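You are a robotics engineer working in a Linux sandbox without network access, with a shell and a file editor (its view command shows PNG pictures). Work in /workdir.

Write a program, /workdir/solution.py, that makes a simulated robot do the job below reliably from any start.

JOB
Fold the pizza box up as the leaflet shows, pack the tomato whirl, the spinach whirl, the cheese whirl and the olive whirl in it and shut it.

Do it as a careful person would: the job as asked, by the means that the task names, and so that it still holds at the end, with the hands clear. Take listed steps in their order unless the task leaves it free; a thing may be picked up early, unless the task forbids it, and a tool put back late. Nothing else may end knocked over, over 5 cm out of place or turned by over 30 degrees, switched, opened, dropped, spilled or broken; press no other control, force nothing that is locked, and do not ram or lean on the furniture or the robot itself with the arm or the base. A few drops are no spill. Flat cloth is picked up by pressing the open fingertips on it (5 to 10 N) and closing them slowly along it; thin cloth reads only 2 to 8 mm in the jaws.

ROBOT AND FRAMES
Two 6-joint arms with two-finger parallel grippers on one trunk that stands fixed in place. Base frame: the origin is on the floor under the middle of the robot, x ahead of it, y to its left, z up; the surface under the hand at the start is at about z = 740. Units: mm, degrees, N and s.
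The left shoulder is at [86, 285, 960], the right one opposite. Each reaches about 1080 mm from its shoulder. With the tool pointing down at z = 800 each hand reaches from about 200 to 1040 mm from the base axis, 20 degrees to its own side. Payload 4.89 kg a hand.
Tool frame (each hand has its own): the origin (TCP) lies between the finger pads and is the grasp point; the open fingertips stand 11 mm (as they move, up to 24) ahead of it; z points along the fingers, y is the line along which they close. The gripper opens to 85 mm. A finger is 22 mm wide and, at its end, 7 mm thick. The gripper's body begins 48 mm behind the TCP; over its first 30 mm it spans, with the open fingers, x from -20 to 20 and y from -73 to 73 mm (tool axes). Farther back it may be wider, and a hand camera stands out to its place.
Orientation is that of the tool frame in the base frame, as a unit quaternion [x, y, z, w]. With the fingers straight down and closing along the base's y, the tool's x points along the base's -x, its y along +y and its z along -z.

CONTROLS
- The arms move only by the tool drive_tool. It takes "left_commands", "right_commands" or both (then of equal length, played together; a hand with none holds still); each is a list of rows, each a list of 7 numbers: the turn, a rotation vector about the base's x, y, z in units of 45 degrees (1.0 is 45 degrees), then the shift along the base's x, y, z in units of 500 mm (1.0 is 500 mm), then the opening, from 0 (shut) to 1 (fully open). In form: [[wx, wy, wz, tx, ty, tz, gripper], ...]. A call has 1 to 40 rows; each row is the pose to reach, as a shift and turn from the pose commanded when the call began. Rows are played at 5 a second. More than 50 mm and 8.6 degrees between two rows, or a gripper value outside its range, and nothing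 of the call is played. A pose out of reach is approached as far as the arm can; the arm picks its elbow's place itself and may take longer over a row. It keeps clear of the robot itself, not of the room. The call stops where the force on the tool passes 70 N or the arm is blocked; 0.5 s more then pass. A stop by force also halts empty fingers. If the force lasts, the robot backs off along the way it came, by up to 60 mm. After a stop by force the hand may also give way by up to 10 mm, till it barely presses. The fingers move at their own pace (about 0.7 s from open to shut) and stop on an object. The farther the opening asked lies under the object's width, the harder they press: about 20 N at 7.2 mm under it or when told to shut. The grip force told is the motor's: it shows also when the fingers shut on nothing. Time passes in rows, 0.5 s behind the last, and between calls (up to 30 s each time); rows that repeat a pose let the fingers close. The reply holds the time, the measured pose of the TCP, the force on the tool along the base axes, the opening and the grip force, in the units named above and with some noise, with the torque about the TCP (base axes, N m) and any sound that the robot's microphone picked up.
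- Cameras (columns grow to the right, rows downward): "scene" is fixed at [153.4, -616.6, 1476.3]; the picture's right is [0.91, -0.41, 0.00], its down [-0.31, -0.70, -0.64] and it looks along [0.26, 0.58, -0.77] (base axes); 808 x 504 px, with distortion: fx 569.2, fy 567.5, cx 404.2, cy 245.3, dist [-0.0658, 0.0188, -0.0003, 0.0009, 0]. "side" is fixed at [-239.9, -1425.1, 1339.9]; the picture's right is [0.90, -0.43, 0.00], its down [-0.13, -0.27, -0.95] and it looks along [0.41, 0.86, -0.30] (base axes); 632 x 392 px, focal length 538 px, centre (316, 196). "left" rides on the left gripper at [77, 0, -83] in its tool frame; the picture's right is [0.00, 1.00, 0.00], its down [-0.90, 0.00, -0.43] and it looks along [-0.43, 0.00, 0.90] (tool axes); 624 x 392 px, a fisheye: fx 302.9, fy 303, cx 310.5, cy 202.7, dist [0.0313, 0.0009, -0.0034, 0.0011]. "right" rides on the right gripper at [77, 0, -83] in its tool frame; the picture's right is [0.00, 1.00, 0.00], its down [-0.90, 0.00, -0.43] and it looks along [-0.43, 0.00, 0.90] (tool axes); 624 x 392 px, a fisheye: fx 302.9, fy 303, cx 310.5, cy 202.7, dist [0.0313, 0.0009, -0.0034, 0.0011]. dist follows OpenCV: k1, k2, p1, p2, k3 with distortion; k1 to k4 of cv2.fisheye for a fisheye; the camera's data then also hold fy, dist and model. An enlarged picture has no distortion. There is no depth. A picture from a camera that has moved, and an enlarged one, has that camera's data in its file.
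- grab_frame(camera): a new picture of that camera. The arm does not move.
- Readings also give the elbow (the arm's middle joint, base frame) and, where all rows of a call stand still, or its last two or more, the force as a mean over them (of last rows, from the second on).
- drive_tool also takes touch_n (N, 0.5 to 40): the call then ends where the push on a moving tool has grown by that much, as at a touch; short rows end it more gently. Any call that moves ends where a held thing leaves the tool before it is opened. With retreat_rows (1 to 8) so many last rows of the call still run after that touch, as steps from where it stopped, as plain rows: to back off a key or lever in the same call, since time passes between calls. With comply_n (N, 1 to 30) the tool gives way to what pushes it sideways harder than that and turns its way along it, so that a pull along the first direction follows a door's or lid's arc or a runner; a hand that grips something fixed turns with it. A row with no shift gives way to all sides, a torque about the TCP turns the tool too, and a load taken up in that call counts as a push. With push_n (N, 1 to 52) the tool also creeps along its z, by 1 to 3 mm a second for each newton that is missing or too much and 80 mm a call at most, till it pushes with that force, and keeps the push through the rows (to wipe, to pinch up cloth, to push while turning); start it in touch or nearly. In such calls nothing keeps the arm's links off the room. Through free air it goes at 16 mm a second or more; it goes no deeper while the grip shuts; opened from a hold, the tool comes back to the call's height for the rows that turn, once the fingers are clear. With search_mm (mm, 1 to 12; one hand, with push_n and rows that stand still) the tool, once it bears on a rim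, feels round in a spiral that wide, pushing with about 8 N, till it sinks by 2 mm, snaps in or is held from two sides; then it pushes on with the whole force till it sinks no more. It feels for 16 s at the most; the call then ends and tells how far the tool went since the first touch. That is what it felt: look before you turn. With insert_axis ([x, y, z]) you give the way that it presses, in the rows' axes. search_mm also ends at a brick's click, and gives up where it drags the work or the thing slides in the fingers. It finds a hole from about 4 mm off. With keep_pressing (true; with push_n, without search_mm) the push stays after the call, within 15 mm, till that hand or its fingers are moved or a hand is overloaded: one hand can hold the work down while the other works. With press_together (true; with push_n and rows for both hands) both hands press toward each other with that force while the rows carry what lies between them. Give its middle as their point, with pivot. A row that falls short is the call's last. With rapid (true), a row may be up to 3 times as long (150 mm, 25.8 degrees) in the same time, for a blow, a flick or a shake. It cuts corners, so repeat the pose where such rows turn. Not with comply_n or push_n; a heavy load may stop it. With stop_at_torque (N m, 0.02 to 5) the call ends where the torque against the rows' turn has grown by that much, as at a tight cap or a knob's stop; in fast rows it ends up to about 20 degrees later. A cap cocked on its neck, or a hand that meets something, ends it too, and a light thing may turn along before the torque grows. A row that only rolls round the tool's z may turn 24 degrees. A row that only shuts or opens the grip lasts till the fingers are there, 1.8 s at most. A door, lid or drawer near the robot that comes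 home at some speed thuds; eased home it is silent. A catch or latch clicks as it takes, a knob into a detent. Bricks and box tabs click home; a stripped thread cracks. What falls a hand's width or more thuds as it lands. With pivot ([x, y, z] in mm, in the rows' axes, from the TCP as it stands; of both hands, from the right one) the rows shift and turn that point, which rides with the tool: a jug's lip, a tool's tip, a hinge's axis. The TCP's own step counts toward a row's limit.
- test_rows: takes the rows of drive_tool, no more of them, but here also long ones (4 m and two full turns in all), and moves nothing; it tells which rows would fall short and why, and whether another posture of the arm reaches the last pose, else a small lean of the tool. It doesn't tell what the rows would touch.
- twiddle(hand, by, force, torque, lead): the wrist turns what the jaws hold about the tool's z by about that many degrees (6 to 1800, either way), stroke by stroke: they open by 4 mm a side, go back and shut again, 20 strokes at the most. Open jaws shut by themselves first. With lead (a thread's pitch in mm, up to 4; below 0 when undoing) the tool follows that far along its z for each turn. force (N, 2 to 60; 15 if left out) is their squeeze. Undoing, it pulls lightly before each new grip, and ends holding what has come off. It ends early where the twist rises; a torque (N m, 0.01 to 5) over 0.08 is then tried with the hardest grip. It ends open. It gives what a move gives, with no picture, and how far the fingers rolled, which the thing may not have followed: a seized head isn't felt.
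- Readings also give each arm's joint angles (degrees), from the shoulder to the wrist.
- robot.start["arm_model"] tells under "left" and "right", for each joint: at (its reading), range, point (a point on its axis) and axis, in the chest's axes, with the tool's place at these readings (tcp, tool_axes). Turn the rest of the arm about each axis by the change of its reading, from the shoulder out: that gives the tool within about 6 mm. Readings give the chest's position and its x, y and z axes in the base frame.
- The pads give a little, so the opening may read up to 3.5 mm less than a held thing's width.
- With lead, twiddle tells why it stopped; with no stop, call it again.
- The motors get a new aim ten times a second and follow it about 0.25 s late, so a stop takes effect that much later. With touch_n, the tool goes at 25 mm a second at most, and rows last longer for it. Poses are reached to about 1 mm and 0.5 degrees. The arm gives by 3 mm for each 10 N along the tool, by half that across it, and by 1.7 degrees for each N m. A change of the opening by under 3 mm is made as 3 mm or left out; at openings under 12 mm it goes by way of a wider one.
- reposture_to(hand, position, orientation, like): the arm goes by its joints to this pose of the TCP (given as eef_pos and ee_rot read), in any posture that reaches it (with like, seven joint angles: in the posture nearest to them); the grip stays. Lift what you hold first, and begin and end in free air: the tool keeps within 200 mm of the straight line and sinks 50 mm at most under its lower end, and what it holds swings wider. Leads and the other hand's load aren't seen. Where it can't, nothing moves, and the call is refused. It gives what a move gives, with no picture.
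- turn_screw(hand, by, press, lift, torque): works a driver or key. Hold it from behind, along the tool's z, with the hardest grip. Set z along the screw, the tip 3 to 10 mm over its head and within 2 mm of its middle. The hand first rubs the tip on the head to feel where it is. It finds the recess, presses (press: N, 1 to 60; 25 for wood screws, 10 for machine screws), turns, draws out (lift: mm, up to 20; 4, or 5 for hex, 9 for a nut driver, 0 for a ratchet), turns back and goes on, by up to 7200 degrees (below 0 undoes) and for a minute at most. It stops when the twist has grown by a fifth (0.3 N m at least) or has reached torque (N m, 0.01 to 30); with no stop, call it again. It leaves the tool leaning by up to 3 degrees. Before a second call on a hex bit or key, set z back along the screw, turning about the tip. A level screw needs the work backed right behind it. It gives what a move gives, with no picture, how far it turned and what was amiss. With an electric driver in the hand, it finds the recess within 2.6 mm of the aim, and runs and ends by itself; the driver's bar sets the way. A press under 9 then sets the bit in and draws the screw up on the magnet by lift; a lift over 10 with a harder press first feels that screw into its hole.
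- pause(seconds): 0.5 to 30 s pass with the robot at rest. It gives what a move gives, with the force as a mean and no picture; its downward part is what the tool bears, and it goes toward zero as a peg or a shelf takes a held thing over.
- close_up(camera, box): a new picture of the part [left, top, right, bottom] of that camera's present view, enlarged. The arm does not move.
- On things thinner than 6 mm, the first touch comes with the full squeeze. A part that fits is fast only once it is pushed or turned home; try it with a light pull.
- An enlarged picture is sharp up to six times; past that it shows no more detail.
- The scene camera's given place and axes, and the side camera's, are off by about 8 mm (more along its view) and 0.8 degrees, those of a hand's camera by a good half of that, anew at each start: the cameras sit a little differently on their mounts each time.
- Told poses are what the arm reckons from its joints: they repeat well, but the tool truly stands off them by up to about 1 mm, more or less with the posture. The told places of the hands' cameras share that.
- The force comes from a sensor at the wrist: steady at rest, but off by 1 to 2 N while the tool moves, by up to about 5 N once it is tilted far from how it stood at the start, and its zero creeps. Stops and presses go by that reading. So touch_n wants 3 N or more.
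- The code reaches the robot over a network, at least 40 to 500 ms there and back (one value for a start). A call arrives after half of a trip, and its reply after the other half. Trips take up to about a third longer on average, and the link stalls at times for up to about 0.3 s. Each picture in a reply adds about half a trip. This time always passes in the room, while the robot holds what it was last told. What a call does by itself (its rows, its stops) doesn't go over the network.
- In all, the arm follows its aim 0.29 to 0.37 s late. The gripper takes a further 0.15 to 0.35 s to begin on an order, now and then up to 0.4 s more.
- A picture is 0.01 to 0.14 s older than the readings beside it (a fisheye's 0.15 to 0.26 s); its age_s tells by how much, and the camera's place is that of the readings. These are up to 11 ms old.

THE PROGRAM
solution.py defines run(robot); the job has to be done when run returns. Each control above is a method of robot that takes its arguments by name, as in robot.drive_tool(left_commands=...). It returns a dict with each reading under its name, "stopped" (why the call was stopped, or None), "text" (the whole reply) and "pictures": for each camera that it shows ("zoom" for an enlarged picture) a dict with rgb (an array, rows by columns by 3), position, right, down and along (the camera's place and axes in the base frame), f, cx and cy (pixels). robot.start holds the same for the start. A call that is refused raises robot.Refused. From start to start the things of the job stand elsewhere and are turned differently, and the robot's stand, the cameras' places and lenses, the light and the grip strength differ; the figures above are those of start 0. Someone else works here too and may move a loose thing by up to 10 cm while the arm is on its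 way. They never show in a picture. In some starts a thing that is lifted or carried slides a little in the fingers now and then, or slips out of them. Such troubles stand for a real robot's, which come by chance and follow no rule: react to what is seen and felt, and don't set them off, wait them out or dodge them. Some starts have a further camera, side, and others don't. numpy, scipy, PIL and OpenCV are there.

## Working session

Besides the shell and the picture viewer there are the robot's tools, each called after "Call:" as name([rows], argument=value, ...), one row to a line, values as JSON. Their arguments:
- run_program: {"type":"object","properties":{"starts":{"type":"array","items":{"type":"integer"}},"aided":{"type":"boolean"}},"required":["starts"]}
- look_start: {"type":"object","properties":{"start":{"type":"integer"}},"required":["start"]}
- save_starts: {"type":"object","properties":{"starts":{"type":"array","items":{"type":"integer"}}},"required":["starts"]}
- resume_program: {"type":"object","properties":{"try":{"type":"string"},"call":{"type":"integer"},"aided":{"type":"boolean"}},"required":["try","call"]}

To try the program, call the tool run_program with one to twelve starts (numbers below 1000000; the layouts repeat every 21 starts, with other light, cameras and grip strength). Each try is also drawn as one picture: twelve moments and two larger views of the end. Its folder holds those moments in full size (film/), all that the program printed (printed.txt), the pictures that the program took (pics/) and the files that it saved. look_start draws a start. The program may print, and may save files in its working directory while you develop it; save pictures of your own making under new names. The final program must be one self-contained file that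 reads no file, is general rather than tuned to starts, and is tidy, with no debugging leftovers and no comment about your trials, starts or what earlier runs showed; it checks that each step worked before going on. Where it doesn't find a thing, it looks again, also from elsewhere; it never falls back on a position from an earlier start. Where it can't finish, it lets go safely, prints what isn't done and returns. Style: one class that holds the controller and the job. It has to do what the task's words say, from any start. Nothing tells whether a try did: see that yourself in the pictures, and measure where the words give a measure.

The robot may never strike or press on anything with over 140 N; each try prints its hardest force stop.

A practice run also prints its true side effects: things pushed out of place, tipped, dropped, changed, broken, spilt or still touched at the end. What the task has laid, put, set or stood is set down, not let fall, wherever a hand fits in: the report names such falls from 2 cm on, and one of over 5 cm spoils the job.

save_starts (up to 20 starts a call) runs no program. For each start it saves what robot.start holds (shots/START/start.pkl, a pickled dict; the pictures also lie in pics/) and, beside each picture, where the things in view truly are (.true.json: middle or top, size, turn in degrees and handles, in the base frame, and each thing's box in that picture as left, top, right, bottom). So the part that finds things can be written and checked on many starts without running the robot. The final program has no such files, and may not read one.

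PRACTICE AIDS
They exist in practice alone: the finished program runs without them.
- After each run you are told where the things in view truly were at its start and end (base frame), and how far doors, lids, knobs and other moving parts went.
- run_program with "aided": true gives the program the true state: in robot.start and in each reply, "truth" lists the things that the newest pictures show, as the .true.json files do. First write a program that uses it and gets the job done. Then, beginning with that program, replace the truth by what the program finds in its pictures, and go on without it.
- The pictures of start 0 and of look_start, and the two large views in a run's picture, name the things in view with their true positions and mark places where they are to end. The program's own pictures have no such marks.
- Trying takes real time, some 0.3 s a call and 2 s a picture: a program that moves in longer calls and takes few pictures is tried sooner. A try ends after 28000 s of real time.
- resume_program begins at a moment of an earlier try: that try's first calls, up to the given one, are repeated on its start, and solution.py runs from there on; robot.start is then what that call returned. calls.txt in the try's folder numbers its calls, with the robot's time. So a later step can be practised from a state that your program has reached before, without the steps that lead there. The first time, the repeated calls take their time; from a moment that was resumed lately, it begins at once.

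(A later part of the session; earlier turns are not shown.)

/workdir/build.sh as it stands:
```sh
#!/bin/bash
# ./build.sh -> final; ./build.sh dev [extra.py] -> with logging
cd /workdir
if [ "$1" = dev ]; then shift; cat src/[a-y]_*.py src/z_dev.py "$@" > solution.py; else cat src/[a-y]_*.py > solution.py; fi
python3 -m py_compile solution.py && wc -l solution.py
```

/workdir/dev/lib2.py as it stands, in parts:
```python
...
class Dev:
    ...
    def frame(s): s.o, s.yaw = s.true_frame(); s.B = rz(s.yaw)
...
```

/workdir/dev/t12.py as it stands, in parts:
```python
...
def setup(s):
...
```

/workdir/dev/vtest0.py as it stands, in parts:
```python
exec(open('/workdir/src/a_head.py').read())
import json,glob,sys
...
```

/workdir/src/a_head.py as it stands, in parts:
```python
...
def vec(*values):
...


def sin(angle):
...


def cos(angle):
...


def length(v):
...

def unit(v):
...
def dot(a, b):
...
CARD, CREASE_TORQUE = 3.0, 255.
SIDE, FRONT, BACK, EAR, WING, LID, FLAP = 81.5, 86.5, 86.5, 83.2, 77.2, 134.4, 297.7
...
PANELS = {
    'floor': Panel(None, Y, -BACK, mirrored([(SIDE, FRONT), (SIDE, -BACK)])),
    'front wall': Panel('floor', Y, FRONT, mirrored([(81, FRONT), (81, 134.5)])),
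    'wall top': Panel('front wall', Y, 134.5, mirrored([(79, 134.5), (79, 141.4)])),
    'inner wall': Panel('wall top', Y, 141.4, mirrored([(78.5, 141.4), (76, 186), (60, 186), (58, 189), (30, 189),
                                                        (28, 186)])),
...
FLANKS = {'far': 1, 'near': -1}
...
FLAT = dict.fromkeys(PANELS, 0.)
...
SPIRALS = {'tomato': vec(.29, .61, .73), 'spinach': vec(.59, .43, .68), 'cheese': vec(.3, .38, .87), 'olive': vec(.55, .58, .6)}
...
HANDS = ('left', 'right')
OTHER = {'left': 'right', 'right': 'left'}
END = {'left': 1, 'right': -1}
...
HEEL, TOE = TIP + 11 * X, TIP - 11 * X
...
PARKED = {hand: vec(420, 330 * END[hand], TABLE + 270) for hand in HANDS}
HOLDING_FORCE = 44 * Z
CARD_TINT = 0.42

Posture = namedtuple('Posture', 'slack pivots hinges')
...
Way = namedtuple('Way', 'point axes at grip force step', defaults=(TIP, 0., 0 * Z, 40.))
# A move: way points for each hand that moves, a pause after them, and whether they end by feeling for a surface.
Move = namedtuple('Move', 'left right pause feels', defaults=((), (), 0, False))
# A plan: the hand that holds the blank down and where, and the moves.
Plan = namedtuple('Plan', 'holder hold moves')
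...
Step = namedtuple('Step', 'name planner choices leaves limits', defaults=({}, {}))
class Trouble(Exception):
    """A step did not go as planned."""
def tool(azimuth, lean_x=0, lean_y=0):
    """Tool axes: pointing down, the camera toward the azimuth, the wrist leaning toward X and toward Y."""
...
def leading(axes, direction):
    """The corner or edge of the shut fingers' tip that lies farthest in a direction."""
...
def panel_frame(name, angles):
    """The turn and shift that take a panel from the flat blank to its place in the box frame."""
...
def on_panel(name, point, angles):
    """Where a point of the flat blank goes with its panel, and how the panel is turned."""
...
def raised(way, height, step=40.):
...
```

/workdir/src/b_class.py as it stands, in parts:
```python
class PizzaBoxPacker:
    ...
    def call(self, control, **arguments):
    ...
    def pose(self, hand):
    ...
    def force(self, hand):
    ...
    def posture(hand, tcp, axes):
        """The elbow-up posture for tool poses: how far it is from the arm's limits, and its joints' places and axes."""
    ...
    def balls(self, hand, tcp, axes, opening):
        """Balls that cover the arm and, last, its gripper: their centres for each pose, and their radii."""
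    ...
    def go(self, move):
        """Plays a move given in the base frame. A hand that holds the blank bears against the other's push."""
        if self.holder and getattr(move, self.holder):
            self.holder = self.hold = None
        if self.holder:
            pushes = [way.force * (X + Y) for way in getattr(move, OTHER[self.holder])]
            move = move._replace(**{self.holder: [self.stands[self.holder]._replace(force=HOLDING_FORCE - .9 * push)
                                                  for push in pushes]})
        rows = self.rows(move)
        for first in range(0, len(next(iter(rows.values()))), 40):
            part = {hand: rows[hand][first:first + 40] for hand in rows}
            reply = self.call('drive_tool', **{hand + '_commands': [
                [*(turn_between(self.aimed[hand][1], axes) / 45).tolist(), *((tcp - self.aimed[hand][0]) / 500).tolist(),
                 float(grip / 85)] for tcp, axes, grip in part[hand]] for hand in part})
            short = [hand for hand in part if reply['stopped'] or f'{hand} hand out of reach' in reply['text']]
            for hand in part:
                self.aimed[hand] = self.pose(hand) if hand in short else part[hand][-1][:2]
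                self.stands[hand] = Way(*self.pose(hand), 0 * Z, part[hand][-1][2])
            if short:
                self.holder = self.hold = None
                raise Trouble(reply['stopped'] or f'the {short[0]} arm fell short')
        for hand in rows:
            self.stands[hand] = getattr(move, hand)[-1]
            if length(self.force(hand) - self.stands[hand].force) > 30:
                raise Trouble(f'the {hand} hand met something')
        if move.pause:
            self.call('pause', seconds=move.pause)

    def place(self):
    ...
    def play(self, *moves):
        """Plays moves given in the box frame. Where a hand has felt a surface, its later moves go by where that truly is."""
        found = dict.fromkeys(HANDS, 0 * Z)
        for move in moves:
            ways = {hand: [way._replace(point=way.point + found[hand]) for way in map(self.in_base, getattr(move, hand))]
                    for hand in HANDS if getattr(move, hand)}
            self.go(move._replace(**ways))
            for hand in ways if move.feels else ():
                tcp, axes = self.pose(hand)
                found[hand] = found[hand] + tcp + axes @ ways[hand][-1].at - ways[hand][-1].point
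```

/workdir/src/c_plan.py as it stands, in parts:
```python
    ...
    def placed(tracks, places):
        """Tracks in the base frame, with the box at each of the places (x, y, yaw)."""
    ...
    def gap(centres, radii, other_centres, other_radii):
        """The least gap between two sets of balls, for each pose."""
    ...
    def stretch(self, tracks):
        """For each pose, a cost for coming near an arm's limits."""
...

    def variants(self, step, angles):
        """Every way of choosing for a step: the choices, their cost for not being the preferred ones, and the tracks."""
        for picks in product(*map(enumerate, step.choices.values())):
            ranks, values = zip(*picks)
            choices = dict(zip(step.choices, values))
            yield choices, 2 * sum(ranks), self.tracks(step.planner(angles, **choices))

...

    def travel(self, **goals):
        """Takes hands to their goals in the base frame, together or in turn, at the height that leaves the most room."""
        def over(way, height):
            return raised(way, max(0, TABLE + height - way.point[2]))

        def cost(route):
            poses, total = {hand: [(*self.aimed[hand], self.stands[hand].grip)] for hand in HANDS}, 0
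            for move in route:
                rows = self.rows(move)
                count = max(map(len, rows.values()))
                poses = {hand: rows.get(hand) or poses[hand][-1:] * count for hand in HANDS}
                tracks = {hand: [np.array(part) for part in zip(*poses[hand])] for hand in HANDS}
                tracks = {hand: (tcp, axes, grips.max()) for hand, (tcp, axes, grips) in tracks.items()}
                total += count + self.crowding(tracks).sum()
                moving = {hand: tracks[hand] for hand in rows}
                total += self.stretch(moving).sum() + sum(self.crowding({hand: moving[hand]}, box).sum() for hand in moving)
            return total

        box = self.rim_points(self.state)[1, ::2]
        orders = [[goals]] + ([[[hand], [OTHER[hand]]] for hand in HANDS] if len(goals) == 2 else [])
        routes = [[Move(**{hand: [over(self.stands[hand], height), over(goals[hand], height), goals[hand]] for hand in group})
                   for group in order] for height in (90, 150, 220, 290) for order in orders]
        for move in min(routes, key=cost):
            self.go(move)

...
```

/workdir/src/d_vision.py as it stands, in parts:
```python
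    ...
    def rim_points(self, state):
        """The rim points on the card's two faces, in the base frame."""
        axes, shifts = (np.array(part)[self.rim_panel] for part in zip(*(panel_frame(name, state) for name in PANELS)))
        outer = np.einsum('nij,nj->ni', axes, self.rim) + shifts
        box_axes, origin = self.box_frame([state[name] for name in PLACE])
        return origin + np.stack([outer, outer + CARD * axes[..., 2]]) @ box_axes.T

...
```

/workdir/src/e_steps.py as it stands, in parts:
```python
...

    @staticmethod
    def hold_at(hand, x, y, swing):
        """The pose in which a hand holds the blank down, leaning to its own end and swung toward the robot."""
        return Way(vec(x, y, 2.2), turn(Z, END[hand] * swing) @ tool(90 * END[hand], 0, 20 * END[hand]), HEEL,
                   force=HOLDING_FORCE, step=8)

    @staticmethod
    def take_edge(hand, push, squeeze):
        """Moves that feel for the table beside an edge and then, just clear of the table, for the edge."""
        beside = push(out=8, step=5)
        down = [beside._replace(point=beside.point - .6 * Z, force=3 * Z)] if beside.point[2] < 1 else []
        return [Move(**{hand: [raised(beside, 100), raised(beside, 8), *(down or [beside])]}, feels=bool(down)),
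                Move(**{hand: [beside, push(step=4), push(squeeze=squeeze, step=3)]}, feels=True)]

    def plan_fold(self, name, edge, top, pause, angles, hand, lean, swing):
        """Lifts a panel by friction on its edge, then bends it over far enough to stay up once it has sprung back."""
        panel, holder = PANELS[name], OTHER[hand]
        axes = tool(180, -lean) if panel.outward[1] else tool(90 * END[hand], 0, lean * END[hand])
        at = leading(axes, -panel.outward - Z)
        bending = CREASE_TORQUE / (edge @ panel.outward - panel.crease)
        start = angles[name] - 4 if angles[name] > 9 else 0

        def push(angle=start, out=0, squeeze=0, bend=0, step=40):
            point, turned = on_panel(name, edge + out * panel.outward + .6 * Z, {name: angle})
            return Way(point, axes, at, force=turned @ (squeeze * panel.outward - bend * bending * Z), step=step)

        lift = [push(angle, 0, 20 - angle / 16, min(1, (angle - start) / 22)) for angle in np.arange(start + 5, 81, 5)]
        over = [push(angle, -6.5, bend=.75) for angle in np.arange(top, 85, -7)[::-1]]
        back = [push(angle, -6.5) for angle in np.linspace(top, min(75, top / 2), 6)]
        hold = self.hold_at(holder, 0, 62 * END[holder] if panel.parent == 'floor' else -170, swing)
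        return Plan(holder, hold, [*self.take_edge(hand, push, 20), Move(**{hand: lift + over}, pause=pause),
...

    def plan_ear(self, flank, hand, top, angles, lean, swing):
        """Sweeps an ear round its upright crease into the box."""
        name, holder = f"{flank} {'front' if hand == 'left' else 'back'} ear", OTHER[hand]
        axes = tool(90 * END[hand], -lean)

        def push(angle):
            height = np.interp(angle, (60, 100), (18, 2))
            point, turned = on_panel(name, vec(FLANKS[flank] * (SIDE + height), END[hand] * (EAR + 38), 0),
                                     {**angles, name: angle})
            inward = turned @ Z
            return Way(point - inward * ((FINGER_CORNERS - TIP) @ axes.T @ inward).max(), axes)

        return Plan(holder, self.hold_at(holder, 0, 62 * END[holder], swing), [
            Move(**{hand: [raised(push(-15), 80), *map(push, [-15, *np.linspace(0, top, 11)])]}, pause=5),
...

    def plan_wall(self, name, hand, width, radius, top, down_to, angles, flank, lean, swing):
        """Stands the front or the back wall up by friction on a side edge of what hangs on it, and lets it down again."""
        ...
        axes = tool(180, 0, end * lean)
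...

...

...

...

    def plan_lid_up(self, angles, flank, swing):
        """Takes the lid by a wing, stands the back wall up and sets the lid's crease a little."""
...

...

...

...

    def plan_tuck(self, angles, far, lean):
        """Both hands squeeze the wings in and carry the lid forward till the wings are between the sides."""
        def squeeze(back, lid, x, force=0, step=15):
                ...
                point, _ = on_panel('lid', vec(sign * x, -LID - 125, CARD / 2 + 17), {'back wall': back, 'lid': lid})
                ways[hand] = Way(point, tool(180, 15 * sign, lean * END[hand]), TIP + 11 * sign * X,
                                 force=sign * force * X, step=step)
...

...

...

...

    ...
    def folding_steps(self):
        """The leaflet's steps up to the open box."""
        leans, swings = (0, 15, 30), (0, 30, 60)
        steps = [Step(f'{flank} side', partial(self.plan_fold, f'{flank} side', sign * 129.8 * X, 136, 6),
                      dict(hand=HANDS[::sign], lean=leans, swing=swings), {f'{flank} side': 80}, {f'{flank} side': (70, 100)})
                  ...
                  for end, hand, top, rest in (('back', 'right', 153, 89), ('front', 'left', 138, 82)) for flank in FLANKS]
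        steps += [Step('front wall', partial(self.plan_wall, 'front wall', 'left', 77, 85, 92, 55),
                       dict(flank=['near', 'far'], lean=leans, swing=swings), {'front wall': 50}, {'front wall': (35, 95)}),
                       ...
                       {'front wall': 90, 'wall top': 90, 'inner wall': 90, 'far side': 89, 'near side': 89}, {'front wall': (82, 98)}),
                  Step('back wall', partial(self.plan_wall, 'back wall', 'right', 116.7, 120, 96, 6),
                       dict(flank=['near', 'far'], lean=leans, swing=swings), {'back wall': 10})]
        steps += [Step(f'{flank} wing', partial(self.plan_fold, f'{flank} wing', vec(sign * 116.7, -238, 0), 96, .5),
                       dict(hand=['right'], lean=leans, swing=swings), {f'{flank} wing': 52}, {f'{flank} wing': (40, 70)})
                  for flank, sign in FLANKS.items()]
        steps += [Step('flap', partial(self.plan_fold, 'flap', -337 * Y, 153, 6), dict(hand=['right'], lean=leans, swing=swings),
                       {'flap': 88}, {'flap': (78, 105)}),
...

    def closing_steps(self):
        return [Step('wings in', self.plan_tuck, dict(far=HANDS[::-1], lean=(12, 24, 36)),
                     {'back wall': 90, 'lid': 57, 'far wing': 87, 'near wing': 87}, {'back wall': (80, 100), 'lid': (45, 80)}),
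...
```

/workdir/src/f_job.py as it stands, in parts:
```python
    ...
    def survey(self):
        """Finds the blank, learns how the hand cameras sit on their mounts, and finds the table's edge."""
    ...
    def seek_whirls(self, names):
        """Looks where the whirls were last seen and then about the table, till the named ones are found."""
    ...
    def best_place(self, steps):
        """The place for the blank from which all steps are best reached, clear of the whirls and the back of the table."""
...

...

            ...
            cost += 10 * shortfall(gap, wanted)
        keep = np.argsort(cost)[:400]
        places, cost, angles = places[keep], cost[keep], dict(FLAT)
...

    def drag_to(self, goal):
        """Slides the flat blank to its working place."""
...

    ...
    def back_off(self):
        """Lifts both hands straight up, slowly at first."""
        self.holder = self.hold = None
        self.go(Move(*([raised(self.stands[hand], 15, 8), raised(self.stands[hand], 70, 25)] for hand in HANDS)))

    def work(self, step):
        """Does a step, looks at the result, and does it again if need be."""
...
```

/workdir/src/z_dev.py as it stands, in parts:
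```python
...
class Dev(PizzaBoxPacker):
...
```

```bash
cd /workdir
python3 - <<'E'
import re
def sub(path, old, new, count=1):
    s = open(path).read()
    assert old in s, (path, old[:60])
    open(path, 'w').write(s.replace(old, new, count))

sub('src/a_head.py', '''# A move: way points for each hand that moves, a pause after them, and whether they end by feeling for a surface.
Move = namedtuple('Move', 'left right pause feels', defaults=((), (), 0, False))''',
'''# A move: way points for each hand that moves, a pause after them, whether they end by feeling for a surface,
# by how much the force at their end may differ from the expected one, and the push on the way that stops them.
Move = namedtuple('Move', 'left right pause feels leeway touch', defaults=((), (), 0, False, 30, None))''')
sub('src/a_head.py', "HOLDING_FORCE = 44 * Z\n", "HOLDING_FORCE = 44 * Z\nTIP_CLEARANCE = 0.2\n")

sub('src/b_class.py', '''            reply = self.call('drive_tool', **{hand + '_commands': [''', '''            guard = {'touch_n': move.touch} if move.touch else {}
            reply = self.call('drive_tool', **guard, **{hand + '_commands': [''')
sub('src/b_class.py', '''        for hand in rows:
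            self.stands[hand] = getattr(move, hand)[-1]
            if length(self.force(hand) - self.stands[hand].force) > 30:
                raise Trouble(f'the {hand} hand met something')
''', '''        self.stands.update({hand: getattr(move, hand)[-1] for hand in rows})
        for hand in rows:
            if length(self.force(hand) - self.stands[hand].force) > (30 if hand == self.holder else move.leeway):
                raise Trouble(f'the {hand} hand does not feel what it should')
''')
sub('src/b_class.py', '''                tcp, axes = self.pose(hand)
                found[hand] = found[hand] + tcp + axes @ ways[hand][-1].at - ways[hand][-1].point
''', '''                (tcp, axes), way = self.pose(hand), ways[hand][-1]
                found[hand] = found[hand] + unit(way.force) * dot(unit(way.force), tcp + axes @ way.at - way.point)
''')
sub('src/d_vision.py', '''        axes, shifts = (np.array(part)[self.rim_panel] for part in zip(*(panel_frame(name, state) for name in PANELS)))
''', '''        angles = {**state, 'floor': state['back wall'] if self.hold and self.hold.point[1] < -LID else 0}
        axes, shifts = (np.array(part)[self.rim_panel] for part in zip(*(panel_frame(name, angles) for name in PANELS)))
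''')
sub('src/d_vision.py', '''"""The rim points on the card's two faces, in the base frame."""''', '''"""The rim points on the card's two faces, in the base frame. While the lid is held flat, the rest tips up."""''')

s = open('src/e_steps.py').read()
a, b = s.index('    @staticmethod\n    def take_edge'), s.index('    def plan_ear')
s = s[:a] + '''    @staticmethod
    def take_edge(hand, push, squeeze):
        """Moves that feel how high the card lies and then, just clear of the table, feel for its edge."""
        beside, on_card = raised(push(out=8), .8, 8), raised(push(out=-62), CARD - TIP_CLEARANCE, 3)._replace(force=5 * Z)
        feel = [Move(**{hand: [raised(on_card, 100), raised(on_card, 8), on_card]}, feels=True)] if beside.point[2] < 2 else []
        over = [raised(on_card, 10)] if feel else [raised(beside, 100)]
        return feel + [Move(**{hand: [*over, raised(beside, 12), beside, raised(push(out=2), .6, 4), push(step=2),
                                      push(squeeze=squeeze, step=2.5)]}, feels=True, leeway=.6 * squeeze)]

    def plan_fold(self, name, edge, top, pause, angles, hand, lean, swing):
        """Lifts a panel by friction on its edge, then bends it over far enough to stay up once it has sprung back."""
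        panel, holder = PANELS[name], OTHER[hand]
        axes = tool(180, -lean) if panel.outward[1] else tool(90 * END[hand], 0, lean * END[hand])
        at = leading(axes, -panel.outward - Z)
        bending = CREASE_TORQUE / (edge @ panel.outward - panel.crease)
        start, rest = angles[name] - 4 if angles[name] > 9 else 0, .6 * top - (2 if pause > 4 else 10)

        def push(angle=start, out=0, squeeze=0, bend=0, step=40):
            point, turned = on_panel(name, edge + out * panel.outward + TIP_CLEARANCE * Z, {name: angle})
            return Way(point, axes, at, force=turned @ (squeeze * panel.outward - bend * bending * Z), step=step)

        lift = [push(angle, 0, 18 - angle / 25, min(1, (angle - start) / 22)) for angle in np.arange(start + 5, 81, 5)]
        over = [push(angle, -6.5, bend=.75) for angle in np.arange(top, 85, -7)[::-1]]
        back = [push(angle, -6.5) for angle in (*np.linspace(top, rest + 8, 5), rest + 4, rest, rest - 4)]
        away = push(rest - 20, 5)
        hold = self.hold_at(holder, 0, 62 * END[holder] if panel.parent == 'floor' else -170, swing)
        return Plan(holder, hold, [*self.take_edge(hand, push, 18), Move(**{hand: lift + over}, pause=pause),
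                                   Move(**{hand: [*back, away, raised(away, 80)]})])

''' + s[b:]
a, b = s.index('    def plan_wall'), s.index('    def plan_lid_up')
s = s[:a] + '''    def plan_wall(self, name, hand, width, radius, held_at, angles, flank, lean, swing):
        """Stands the front or the back wall up by friction on a side edge of what hangs on it, and eases it back."""
        holder, end, outward = OTHER[hand], END[hand], FLANKS[flank] * X
        axes = tool(180, 0, end * lean)
        at = leading(axes, -outward - Z)
        start = angles[name] - 3 if angles[name] > 8 else 0

        def push(angle=start, out=0, squeeze=0, bend=0, step=40):
            point, turned = on_panel(name, (width + out) * outward + (FRONT + radius) * end * Y + TIP_CLEARANCE * Z, {name: angle})
            return Way(point, axes, at, force=turned @ (squeeze * outward - bend * CREASE_TORQUE / radius * Z), step=step)

        yielding = radius ** 2 / 4900
        up = [push(angle, -yielding * np.sqrt((angle - start) / 92), 11, min(1, (angle - start) / 25))
              for angle in np.arange(92, start, -4)[::-1]]
        down = [push(angle, -yielding, 11, angle / 40 - 1.4) for angle in range(85, 54, -6)]
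        return Plan(holder, self.hold_at(holder, 0, held_at, swing), [
            *self.take_edge(hand, push, 11), Move(**{hand: up}, leeway=8),
            Move(**{hand: [*down, push(55, 10), raised(push(55, 10), 80)]})])

    def plan_roll(self, angles, flank, swing):
        """Bends the inner wall over the ears, then pinches it against the front wall till its tabs are in the slots."""
        side = FLANKS[flank]
        over, inside = tool(90, 11 * side), tool(-90, -13 * side, -22)
        sole = leading(over, -Y - Z) + 8 * X

        def bend(y, z, force=0 * Z, step=40):
            return Way(vec(43 * side, y, z), over, sole, force=force, step=step)

        def arc(angle):
            return 93 - 54.5 * sin(angle), 49 + 54.5 * cos(angle) + 1.5 * sin(angle)

        def back_up(y, z, force=0 * Z, tilt=35, step=40):
            return Way(vec(-43 * side, y, z), tool(90, 0, tilt), force=force, step=step)

        def inner(y, z, force=0 * Z, step=40):
            return Way(vec(-43 * side, y, z), inside, TOE, force=force, step=step)

        def tuck(force, *folds):
            point, turned = on_panel('inner wall', vec(0, 174.4, 0), dict(zip(('front wall', 'wall top', 'inner wall'), folds)))
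            return inner(*point[1:], -force * turned @ Z, 6)

        def pinch(*stages, leeway):
            pushes = [tuck(*stage) for stage in stages]
            return Move([back_up(88 + 48 * cos(stage[1]), 50.5, 4 * Z - push.force[1] * (Y + .7 * Z))
                         for stage, push in zip(stages, pushes)], pushes, leeway=leeway)

        bent = angles['wall top'] + angles['inner wall']
        first = np.clip(bent - 10, 35, 85)
        y, z = arc(first)
        y -= np.interp(bent, (10, 50), (11, 0))
        hold, home = self.hold_at('right', 0, -62, swing), (90, 90, 90)
        return Plan('right', hold, [
            Move(left=[bend(182, 120), bend(182, 48), bend(y + 44, z - 2, step=15), bend(y + 15, z, 3 * (Y + Z), 8),
                       bend(y, z, 3 * Y + 5 * Z, 6), *(bend(*arc(a), vec(0, -2, 4.5 / sin(a)), 6) for a in np.linspace(first, 85, 6))]),
            Move(right=[raised(hold, 68), inner(0, 90), inner(55, 80), inner(55, 61, 4 * Z, 6)], leeway=15),
            Move(left=[bend(40, 72), bend(100, 78), back_up(106, 72), back_up(99, 57), back_up(95, 52, 2 * Y + 3 * Z, step=4)]),
            pinch((8, 83, 60, 55), (11, 84, 57, 72), leeway=18),
            pinch((12, 86, 57, 85), (13, 88, 60, 94), (15, 90, 75, 92), (17, *home), leeway=25),
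            Move(left=[back_up(88, 50.5, vec(0, 16, force), tilt, 2) for tilt, force in ((22, 26), (12, 34))], right=[tuck(19, *home)]),
            Move(left=[back_up(88, 50.5, 32 * Z, 12)], right=[tuck(0, *home), inner(50, 20, step=10), inner(20, 40)]),
            Move(left=[back_up(88, 51, 36 * Z, 0)]),
            Move(left=[back_up(88, 70, tilt=0), back_up(120, 150, tilt=0)], right=[inner(20, 60), inner(-60, 150)])])

    def plan_lid_down(self, angles, lean, swing):
        """Lays the lid back on the table, where its wings and its flap can be creased."""
        def press(angle, force=0, step=20):
            point, _ = on_panel('lid', vec(0, -LID - 100, CARD), {'back wall': angle})
            return Way(point, tool(-90, -lean), leading(tool(-90, -lean), -Y - Z), force=force * Z, step=step)

        start = angles['back wall'] + angles['lid'] + 8
        return Plan('left', self.hold_at('left', 0, -62, swing), [
            Move(right=[raised(press(start), 70), *map(press, np.linspace(start, 6, 8)), press(0, 20, 6)], pause=6),
            Move(right=[press(5), press(10), press(15), press(25), raised(press(25), 80)])])

''' + s[b:]
open('src/e_steps.py', 'w').write(s)
sub('src/e_steps.py', "sign * 129.8 * X, 136, 6)", "sign * 129.8 * X, 140, 6)")
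sub('src/e_steps.py', "'front wall', 'left', 77, 85, 92, 55)", "'front wall', 'left', 77, 85, 36)")
sub('src/e_steps.py', """'back wall', 'right', 116.7, 120, 96, 6),
                       dict(flank=['near', 'far'], lean=leans, swing=swings), {'back wall': 10})]""",
"""'back wall', 'right', 116.7, 140, -62),
                       dict(flank=['near', 'far'], lean=leans, swing=swings), {'back wall': 42}, {'back wall': (30, 95)}),
                  Step('lid laid back', self.plan_lid_down, dict(lean=leans, swing=swings), {'back wall': 12}, {'back wall': (-5, 25)})]""")
sub('src/f_job.py', '''        """Lifts both hands straight up, slowly at first."""
        self.holder = self.hold = None
        self.go(Move(*([raised(self.stands[hand], 15, 8), raised(self.stands[hand], 70, 25)] for hand in HANDS)))
''', '''        """Lifts the hands that are not holding the box straight up, slowly at first."""
        self.go(Move(**{hand: [raised(self.stands[hand], 15, 8), raised(self.stands[hand], 70, 25)]
                        for hand in HANDS if hand != self.holder}))
''')
E
cat > dev/k6.py <<'E'
def run(robot):
    job = Dev(robot)
    folding, closing = job.folding_steps(), job.closing_steps()
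    job.survey(); job.seek_whirls(SPIRALS); job.drag_to(job.best_place(folding + closing))
    for step in folding:
        job.work(step)
E
./build.sh dev dev/k6.py; cat dev/t12.py | head -40; cat dev/offl.py | head -50
```

```text
1146 solution.py
exec(open('/workdir/dev/offl.py').read())
EDGES=[280,280,580,530,380,380,480,530,580,480,480,530,580,580,480,680,580,530,630,580,530]
def setup(s):
    j,st=shot(s); T=truth(s); b=T['pizza box']
    j.state.update(x=b['centre'][0],y=b['centre'][1],yaw=b['yaw']%360-180); j.table_edge=(-45 if s in (7,11) else 0,EDGES[s])
    j.whirls={n:vec(*T[n+' whirl']['centre'][:2],TABLE) for n in SPIRALS}
    return j
if __name__=='__main__':
  for s in map(int,sys.argv[1:]) if sys.argv[1:] else range(21):
    j=setup(s); t=time.time(); steps=j.folding_steps()+j.closing_steps(); p0=j.place(); p=j.best_place(steps); t=time.time()-t
    j.state.update(zip(PLACE,p)); o=[]
    gapw=j.gap(j.rim_points(j.state)[0],np.zeros(1),np.array(list(j.whirls.values())),0)
    for step in steps:
        c=j.choose(step); tr=j.placed(j.tracks(step.planner(j.state,**c)),p[None])
        r=min(j.posture(h,*tr[h][:2]).slack.min() for h in tr); g=j.gap(*j.balls('left',*tr['left']),*j.balls('right',*tr['right'])).min()
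        if r<25 or (g<15 and step.name!='inner wall') or g<0 or any(v!=list(step.choices[k])[0] for k,v in c.items()): o.append('%s(%s)%.0f/%.0f'%(step.name,','.join(str(v)[:2] for v in c.values()),r,g))
        j.state.update(step.leaves)
    print(s,p0,p,'w%.0f %.1fs'%(gapw,t),*o)
import json,glob,sys,pickle,time,os
from PIL import Image
src=''.join(open(f).read() for f in sorted(glob.glob('/workdir/src/[a-y]_*.py')))
exec(compile(src,'src','exec'))
np.set_printoptions(precision=1,suppress=True,linewidth=200)
class Fake:
    def __init__(s,start): s.start=start
def shot(s):
    st=pickle.load(open(f'/workdir/shots/{s}/start.pkl','rb')); return PizzaBoxPacker(Fake(st)),st
def truth(s):
    T={}
    for f in glob.glob(f'/workdir/shots/{s}/pics/*.true.json'):
        for t in json.load(open(f))['things']: T[t['name']]=t
    return T
def overlay(j,v,scale=1):
    im=cv2.resize(v.data['rgb'],None,fx=scale,fy=scale,interpolation=cv2.INTER_CUBIC).astype(np.float32)
    im=np.clip(im*(200/np.percentile(im,95)),0,255); s=cv2.resize(v.seen,None,fx=scale,fy=scale); im[...,2]+=60*(1-s); im=np.clip(im,0,255).astype(np.uint8)
    P=j.rim_points(j.state); u=j.project(v,P)
    for p in u[1]: cv2.circle(im,tuple(np.round(((p+.5)*scale-.5)).astype(int)),0,(255,255,255),-1)
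    face,idx,n,t,ok=j.find_edges(v,P,4); q=u[face,idx]; m=t-dot(q,n)
    for p,o,mm in zip(q,ok,m): cv2.circle(im,tuple(np.round(((p+.5)*scale-.5)).astype(int)),1,(0,255,0) if o and abs(mm)<2.5 else (255,0,0),-1)
    return im
def grid(ims,cols,out='/workdir/m.png'):
    h=max(i.shape[0] for i in ims); w=max(i.shape[1] for i in ims); W=np.zeros((h*((len(ims)+cols-1)//cols),w*cols,3),np.uint8)
    for k,i in enumerate(ims): W[k//cols*h:k//cols*h+i.shape[0],k%cols*w:k%cols*w+i.shape[1]]=i
    Image.fromarray(W).save(out)
def load(f):
    c=json.load(open(f[:-4]+'.json')); c['rgb']=np.array(Image.open(f).convert('RGB'))
    for k in ('position','right','down','along'): c[k]=np.array(c[k])
    return c
def at_pic(j,cam,c):
    "sets the reading of that hand from its camera's place"
    ax=np.array([c['right'],c['down'],c['along']]).T; M=np.array([[0,1,0],[-.903,0,-.43],[-.43,0,.903]]).T
    R=ax@M.T; p=c['position']-R@[77,0,-83]
    j.reading=dict(j.reading); j.reading[cam+'_eef_pos']=p; j.reading[cam+'_ee_rot']=Rotation.from_matrix(R).as_quat()
```

```bash
cd /workdir && python3 dev/t12.py 0 5 7 15
```

```text
0 [422. -52. -10.] [ 360. -112.   12.] w146 2.6s near back ear(0,0)20/77 inner wall(ne,0)125/1 back wall(fa,0,0)182/37 near wing(ri,30,0)11/56 lid(fa,0)190/86 wings in(le,36)-49/120
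5 [621. -59.  -4.] [505.   1.   0.] w102 1.3s
7 [ 703. -394.  -25.] [ 575.2 -287.4  -33. ] w107 1.8s far side(ri,0,0)82/31 far front ear(20,0)39/75 inner wall(ne,0)11/1 back wall(ne,0,0)24/21 far wing(ri,0,30)34/40 near wing(ri,0,30)22/16 flap(ri,0,30)34/32 lid(fa,0)150/86
15 [842. -36.  -2.] [760. -81.  -8.] w118 1.5s far side(ri,15,0)42/46 far front ear(10,0)27/77 inner wall(ne,0)39/1 far wing(ri,0,30)35/40 near wing(ri,15,30)35/27 flap(ri,0,30)35/32 wings in(ri,36)24/120
```

```bash
cd /workdir && grep -h "^edge" runs/046*/printed.txt; python3 - <<'E'
import sys; sys.argv=['x']; __name__='x'
exec(open('/workdir/dev/t12.py').read())
j=setup(0); steps=j.folding_steps()+j.closing_steps()
for p in (vec(360,-112,12),vec(403,-155,4),vec(405,-110,0),vec(405,-50,0)):
    a=dict(FLAT); o=[]
    for st in steps:
        c=min(rank+j.stretch(j.placed(tr,p[None])).max() for _,rank,tr in j.variants(st,a)); a.update(st.leaves)
        if c>.5:o.append('%s %.0f'%(st.name,c))
    print(p,o)
print(j.whirls)
E
```

```text
edge [  0.  279.1] place [ 404.1 -157.3    4. ] mounts [-5.4 -4.   1.7 -0.4 -0.   0.3] [-0.6  0.8 -2.1 -0.6  0.1 -0.2]
edge [  0.  681.4] place [761.4 -80.1  -8. ] mounts [-2.  -7.2 -2.  -0.7  0.4 -0.1] [ 1.1  2.5  2.9  0.   0.1 -0.1]
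edge [  0.  380.2] place [505.2   0.9   0. ] mounts [ 0.2 -4.7 -3.9 -0.1  0.   0.5] [ 4.3  0.6 -4.  -0.6  0.1  0.7]
edge [-45.  531.3] place [ 575.4 -289.1  -33. ] mounts [-1.5 -3.  -3.5  0.   0.5 -0. ] [ 0.6 -3.1  2.  -0.3  0.   0.3]
[ 360. -112.   12.] ['near back ear 3', 'inner wall 2', 'back wall 2', 'near wing 16', 'lid 2']
[ 403. -155.    4.] ['near back ear 1', 'inner wall 2', 'back wall 2', 'near wing 13', 'lid 2']
[ 405. -110.    0.] ['back wall 2', 'near wing 148', 'lid 2']
[405. -50.   0.] ['back wall 2', 'near wing 44', 'lid 2']
{'tomato': array([551., 178., 740.]), 'spinach': array([583., 257., 740.]), 'cheese': array([468., 212., 740.]), 'olive': array([500., 291., 740.])}
```

```bash
cd /workdir && python3 - <<'E'
import sys; sys.argv=['x']; __name__='x'
exec(open('/workdir/dev/t12.py').read())
j=setup(0); steps=j.folding_steps()+j.closing_steps()
for p in (vec(360,-112,12),vec(403,-155,4)):
  a=dict(FLAT)
  for st in steps:
    if st.name in('wings in','near wing'):
        for c,rank,tr in j.variants(st,a):
            if c.get('swing'): continue
            tr=j.placed(tr,p[None]); print(st.name,c,[j.posture(h,*tr[h][:2]).slack.min().round() for h in tr], j.gap(*j.balls('left',*tr['left']),*j.balls('right',*tr['right'])).min().round(), [j.posture(h,*tr[h][:2]).slack.argmin() for h in tr])
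    a.update(st.leaves)
E
```

```text
near wing {'hand': 'right', 'lean': 0, 'swing': 0} [np.float64(218.0), np.float64(-36.0)] 34.0 [np.int64(0), np.int64(5)]
near wing {'hand': 'right', 'lean': 15, 'swing': 0} [np.float64(218.0), np.float64(-26.0)] 51.0 [np.int64(0), np.int64(5)]
near wing {'hand': 'right', 'lean': 30, 'swing': 0} [np.float64(218.0), np.float64(11.0)] 56.0 [np.int64(0), np.int64(5)]
wings in {'far': 'right', 'lean': 12} [np.float64(157.0), np.float64(277.0)] -24.0 [np.int64(0), np.int64(5)]
wings in {'far': 'right', 'lean': 24} [np.float64(211.0), np.float64(274.0)] -19.0 [np.int64(18), np.int64(7)]
wings in {'far': 'right', 'lean': 36} [np.float64(171.0), np.float64(269.0)] -28.0 [np.int64(18), np.int64(9)]
wings in {'far': 'left', 'lean': 12} [np.float64(63.0), np.float64(-128.0)] 95.0 [np.int64(0), np.int64(0)]
wings in {'far': 'left', 'lean': 24} [np.float64(119.0), np.float64(-96.0)] 108.0 [np.int64(0), np.int64(0)]
wings in {'far': 'left', 'lean': 36} [np.float64(170.0), np.float64(-49.0)] 120.0 [np.int64(0), np.int64(18)]
near wing {'hand': 'right', 'lean': 0, 'swing': 0} [np.float64(164.0), np.float64(-32.0)] 34.0 [np.int64(0), np.int64(5)]
near wing {'hand': 'right', 'lean': 15, 'swing': 0} [np.float64(164.0), np.float64(-22.0)] 51.0 [np.int64(0), np.int64(5)]
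near wing {'hand': 'right', 'lean': 30, 'swing': 0} [np.float64(164.0), np.float64(13.0)] 56.0 [np.int64(0), np.int64(5)]
wings in {'far': 'right', 'lean': 12} [np.float64(136.0), np.float64(280.0)] -26.0 [np.int64(0), np.int64(5)]
wings in {'far': 'right', 'lean': 24} [np.float64(189.0), np.float64(278.0)] -16.0 [np.int64(0), np.int64(7)]
wings in {'far': 'right', 'lean': 36} [np.float64(205.0), np.float64(272.0)] -26.0 [np.int64(18), np.int64(9)]
wings in {'far': 'left', 'lean': 12} [np.float64(-9.0), np.float64(-123.0)] 95.0 [np.int64(0), np.int64(0)]
wings in {'far': 'left', 'lean': 24} [np.float64(43.0), np.float64(-93.0)] 108.0 [np.int64(0), np.int64(0)]
wings in {'far': 'left', 'lean': 36} [np.float64(93.0), np.float64(-45.0)] 120.0 [np.int64(0), np.int64(18)]
```

```bash
cd /workdir && python3 - <<'E'
def sub(path, old, new, count=1):
    s = open(path).read()
    assert old in s, (path, old[:60])
    open(path, 'w').write(s.replace(old, new, count))
sub('src/e_steps.py', "def plan_tuck(self, angles, far, lean):", "def plan_tuck(self, angles, far, lean, splay):")
sub('src/e_steps.py', "tool(180, 15 * sign, lean * END[hand])", "tool(180, 15 if hand == far else -splay, lean * END[hand])")
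sub('src/e_steps.py', "dict(far=HANDS[::-1], lean=(12, 24, 36))", "dict(far=HANDS[::-1], lean=(12, 24, 36, 46), splay=(15, 0))")
sub('src/e_steps.py', "def plan_fold(self, name, edge, top, pause, angles, hand, lean, swing):", "def plan_fold(self, name, edges, top, pause, angles, hand, lean, swing):")
sub('src/e_steps.py', "        panel, holder = PANELS[name], OTHER[hand]\n", "        panel, holder, (edge, held_at) = PANELS[name], OTHER[hand], edges[hand]\n")
sub('src/e_steps.py', """        hold = self.hold_at(holder, 0, 62 * END[holder] if panel.parent == 'floor' else -170, swing)
        return Plan(holder, hold, [*self.take_edge(hand, push, 18), Move(**{hand: lift + over}, pause=pause),
                                   Move(**{hand: [*back, away, raised(away, 80)]})])""",
"""        return Plan(holder, self.hold_at(holder, 0, held_at, swing), [
            *self.take_edge(hand, push, 18), Move(**{hand: lift + over}, pause=pause),
            Move(**{hand: [*back, away, raised(away, 80)]})])""")
sub('src/e_steps.py', "partial(self.plan_fold, f'{flank} side', sign * 129.8 * X, 140, 6)", "partial(self.plan_fold, f'{flank} side', {hand: (sign * 129.8 * X, -62 * END[hand]) for hand in HANDS}, 140, 6)")
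sub('src/e_steps.py', """partial(self.plan_fold, f'{flank} wing', vec(sign * 116.7, -238, 0), 96, .5),
                       dict(hand=['right'],""", """partial(self.plan_fold, f'{flank} wing', {'right': (vec(sign * 116.7, -238, 0), -170), 'left': (vec(sign * 116.7, -205, 0), -272)}, 98, .5),
                       dict(hand=HANDS[::-1],""")
sub('src/e_steps.py', "partial(self.plan_fold, 'flap', -337 * Y, 153, 6)", "partial(self.plan_fold, 'flap', {'right': (-337 * Y, -170)}, 153, 6)")

s = open('src/c_plan.py').read()
a, b = s.index('    def variants'), s.index('    def travel')
s = s[:a] + '''    def ratings(self, step, angles, places, stride=1, thorough=True):
        """Every way of choosing for a step, with its cost at each place of the box: for reach, room and preference."""
        for picks in product(*map(enumerate, step.choices.values())):
            ranks, values = zip(*picks)
            choices = dict(zip(step.choices, values))
            tracks = self.placed({hand: (tcp[::stride], axes[::stride], grip) for hand, (tcp, axes, grip)
                                  in self.tracks(step.planner(angles, **choices)).items()}, places)
            crowding = self.crowding(tracks).max(1) if thorough and len(tracks) == 2 else 0
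            yield choices, 2 * sum(ranks) + self.stretch(tracks).max(1) + crowding

    def choose(self, step, places=None):
        """The choices with which a step has the most reach and room."""
        places = np.array([self.place()]) if places is None else places
        return min(self.ratings(step, self.state, places), key=lambda rating: rating[1].max())[0]

''' + s[b:]
open('src/c_plan.py', 'w').write(s)
s = open('src/f_job.py').read()
a, b = s.index('        keep = np.argsort(cost)[:400]'), s.index('    def drag_to')
s = s[:a] + '''        total = cost
        for count, thorough in ((500, False), (30, True)):
            keep = np.argsort(total)[:count]
            places, cost, total, angles = places[keep], cost[keep], cost[keep], dict(FLAT)
            for step in steps:
                total = total + np.min([rating for _, rating in self.ratings(step, angles, places, 3, thorough)], 0)
                angles.update(step.leaves)
        return places[total.argmin()]

''' + s[b:]
open('src/f_job.py', 'w').write(s)
E
python3 dev/t12.py
```

```text
0 [422. -52. -10.] [405. -82.   0.] w102 4.6s back wall(fa,0,0)184/37 near wing(le,0,0)99/17 lid(fa,0)213/86 wings in(ri,12,0)196/28
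1 [536. -57.   6.] [405. -42.   0.] w114 4.8s back wall(fa,0,0)197/37 near wing(le,0,0)100/29 lid(fa,0)180/86
2 [733.  12.  12.] [705.  12.   0.] w114 4.9s wings in(ri,36,15)25/120
3 [777. -61.  -2.] [655. -61.   0.] w169 5.0s
4 [592.  -2.  16.] [505.  -2.   0.] w192 5.5s
5 [621. -59.  -4.] [505.   1.   0.] w102 5.5s
6 [736. -52.  10.] [605. -67.   0.] w103 5.8s
7 [ 703. -394.  -25.] [ 575.2 -287.4  -33. ] w107 5.7s far side(ri,0,0)82/31 far front ear(20,0)39/75 inner wall(ne,0)11/1 back wall(ne,0,0)24/21 far wing(ri,0,30)34/40 near wing(le,30,0)55/55 flap(ri,0,30)34/32 lid(fa,0)150/86
8 [749. 106.  -4.] [705.  76.   0.] w195 4.4s wings in(ri,46,15)29/134
9 [653. -74.  33.] [605. -74.   0.] w165 6.2s
10 [784. -76.  -2.] [605. -91.   0.] w101 5.4s
11 [ 622. -404.  -49.] [ 561.5 -301.1  -33. ] w100 4.8s far side(ri,0,0)82/31 far front ear(20,0)38/75 inner wall(ne,0)11/1 back wall(fa,0,0)45/37 far wing(ri,0,30)28/40 near wing(le,30,0)50/55 flap(ri,0,30)28/32 lid(fa,0)150/86
12 [721. -32.  25.] [675. -32.   0.] w119 4.2s wings in(ri,24,15)37/108
13 [784.  66.   2.] [705.  66.   0.] w101 6.7s wings in(ri,46,15)32/134
14 [681. -12. -29.] [605. -27.   0.] w97 6.4s
15 [842. -36.  -2.] [760. -51.  -8.] w88 6.2s far side(ri,15,0)32/46 far front ear(10,0)40/77 inner wall(ne,0)52/1 wings in(ri,46,15)43/134
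16 [759.   5.   5.] [705.   5.   0.] w125 6.3s far side(le,0,0)24/31 wings in(ri,36,15)27/120
17 [837. -73. -42.] [ 655. -133.    0.] w102 6.4s far side(ri,0,0)124/31 wings in(ri,12,0)38/63
18 [809.  62. -14.] [725.  62.  -4.] w99 6.2s wings in(ri,46,15)31/134
19 [761.  21. -19.] [705.   6.   0.] w114 6.4s far side(le,0,0)25/31 wings in(ri,36,15)27/120
20 [801.  52. -13.] [655. -38.   0.] w130 6.2s
```

```bash
cd /workdir && ./build.sh dev dev/k6.py
```

```text
1147 solution.py
```

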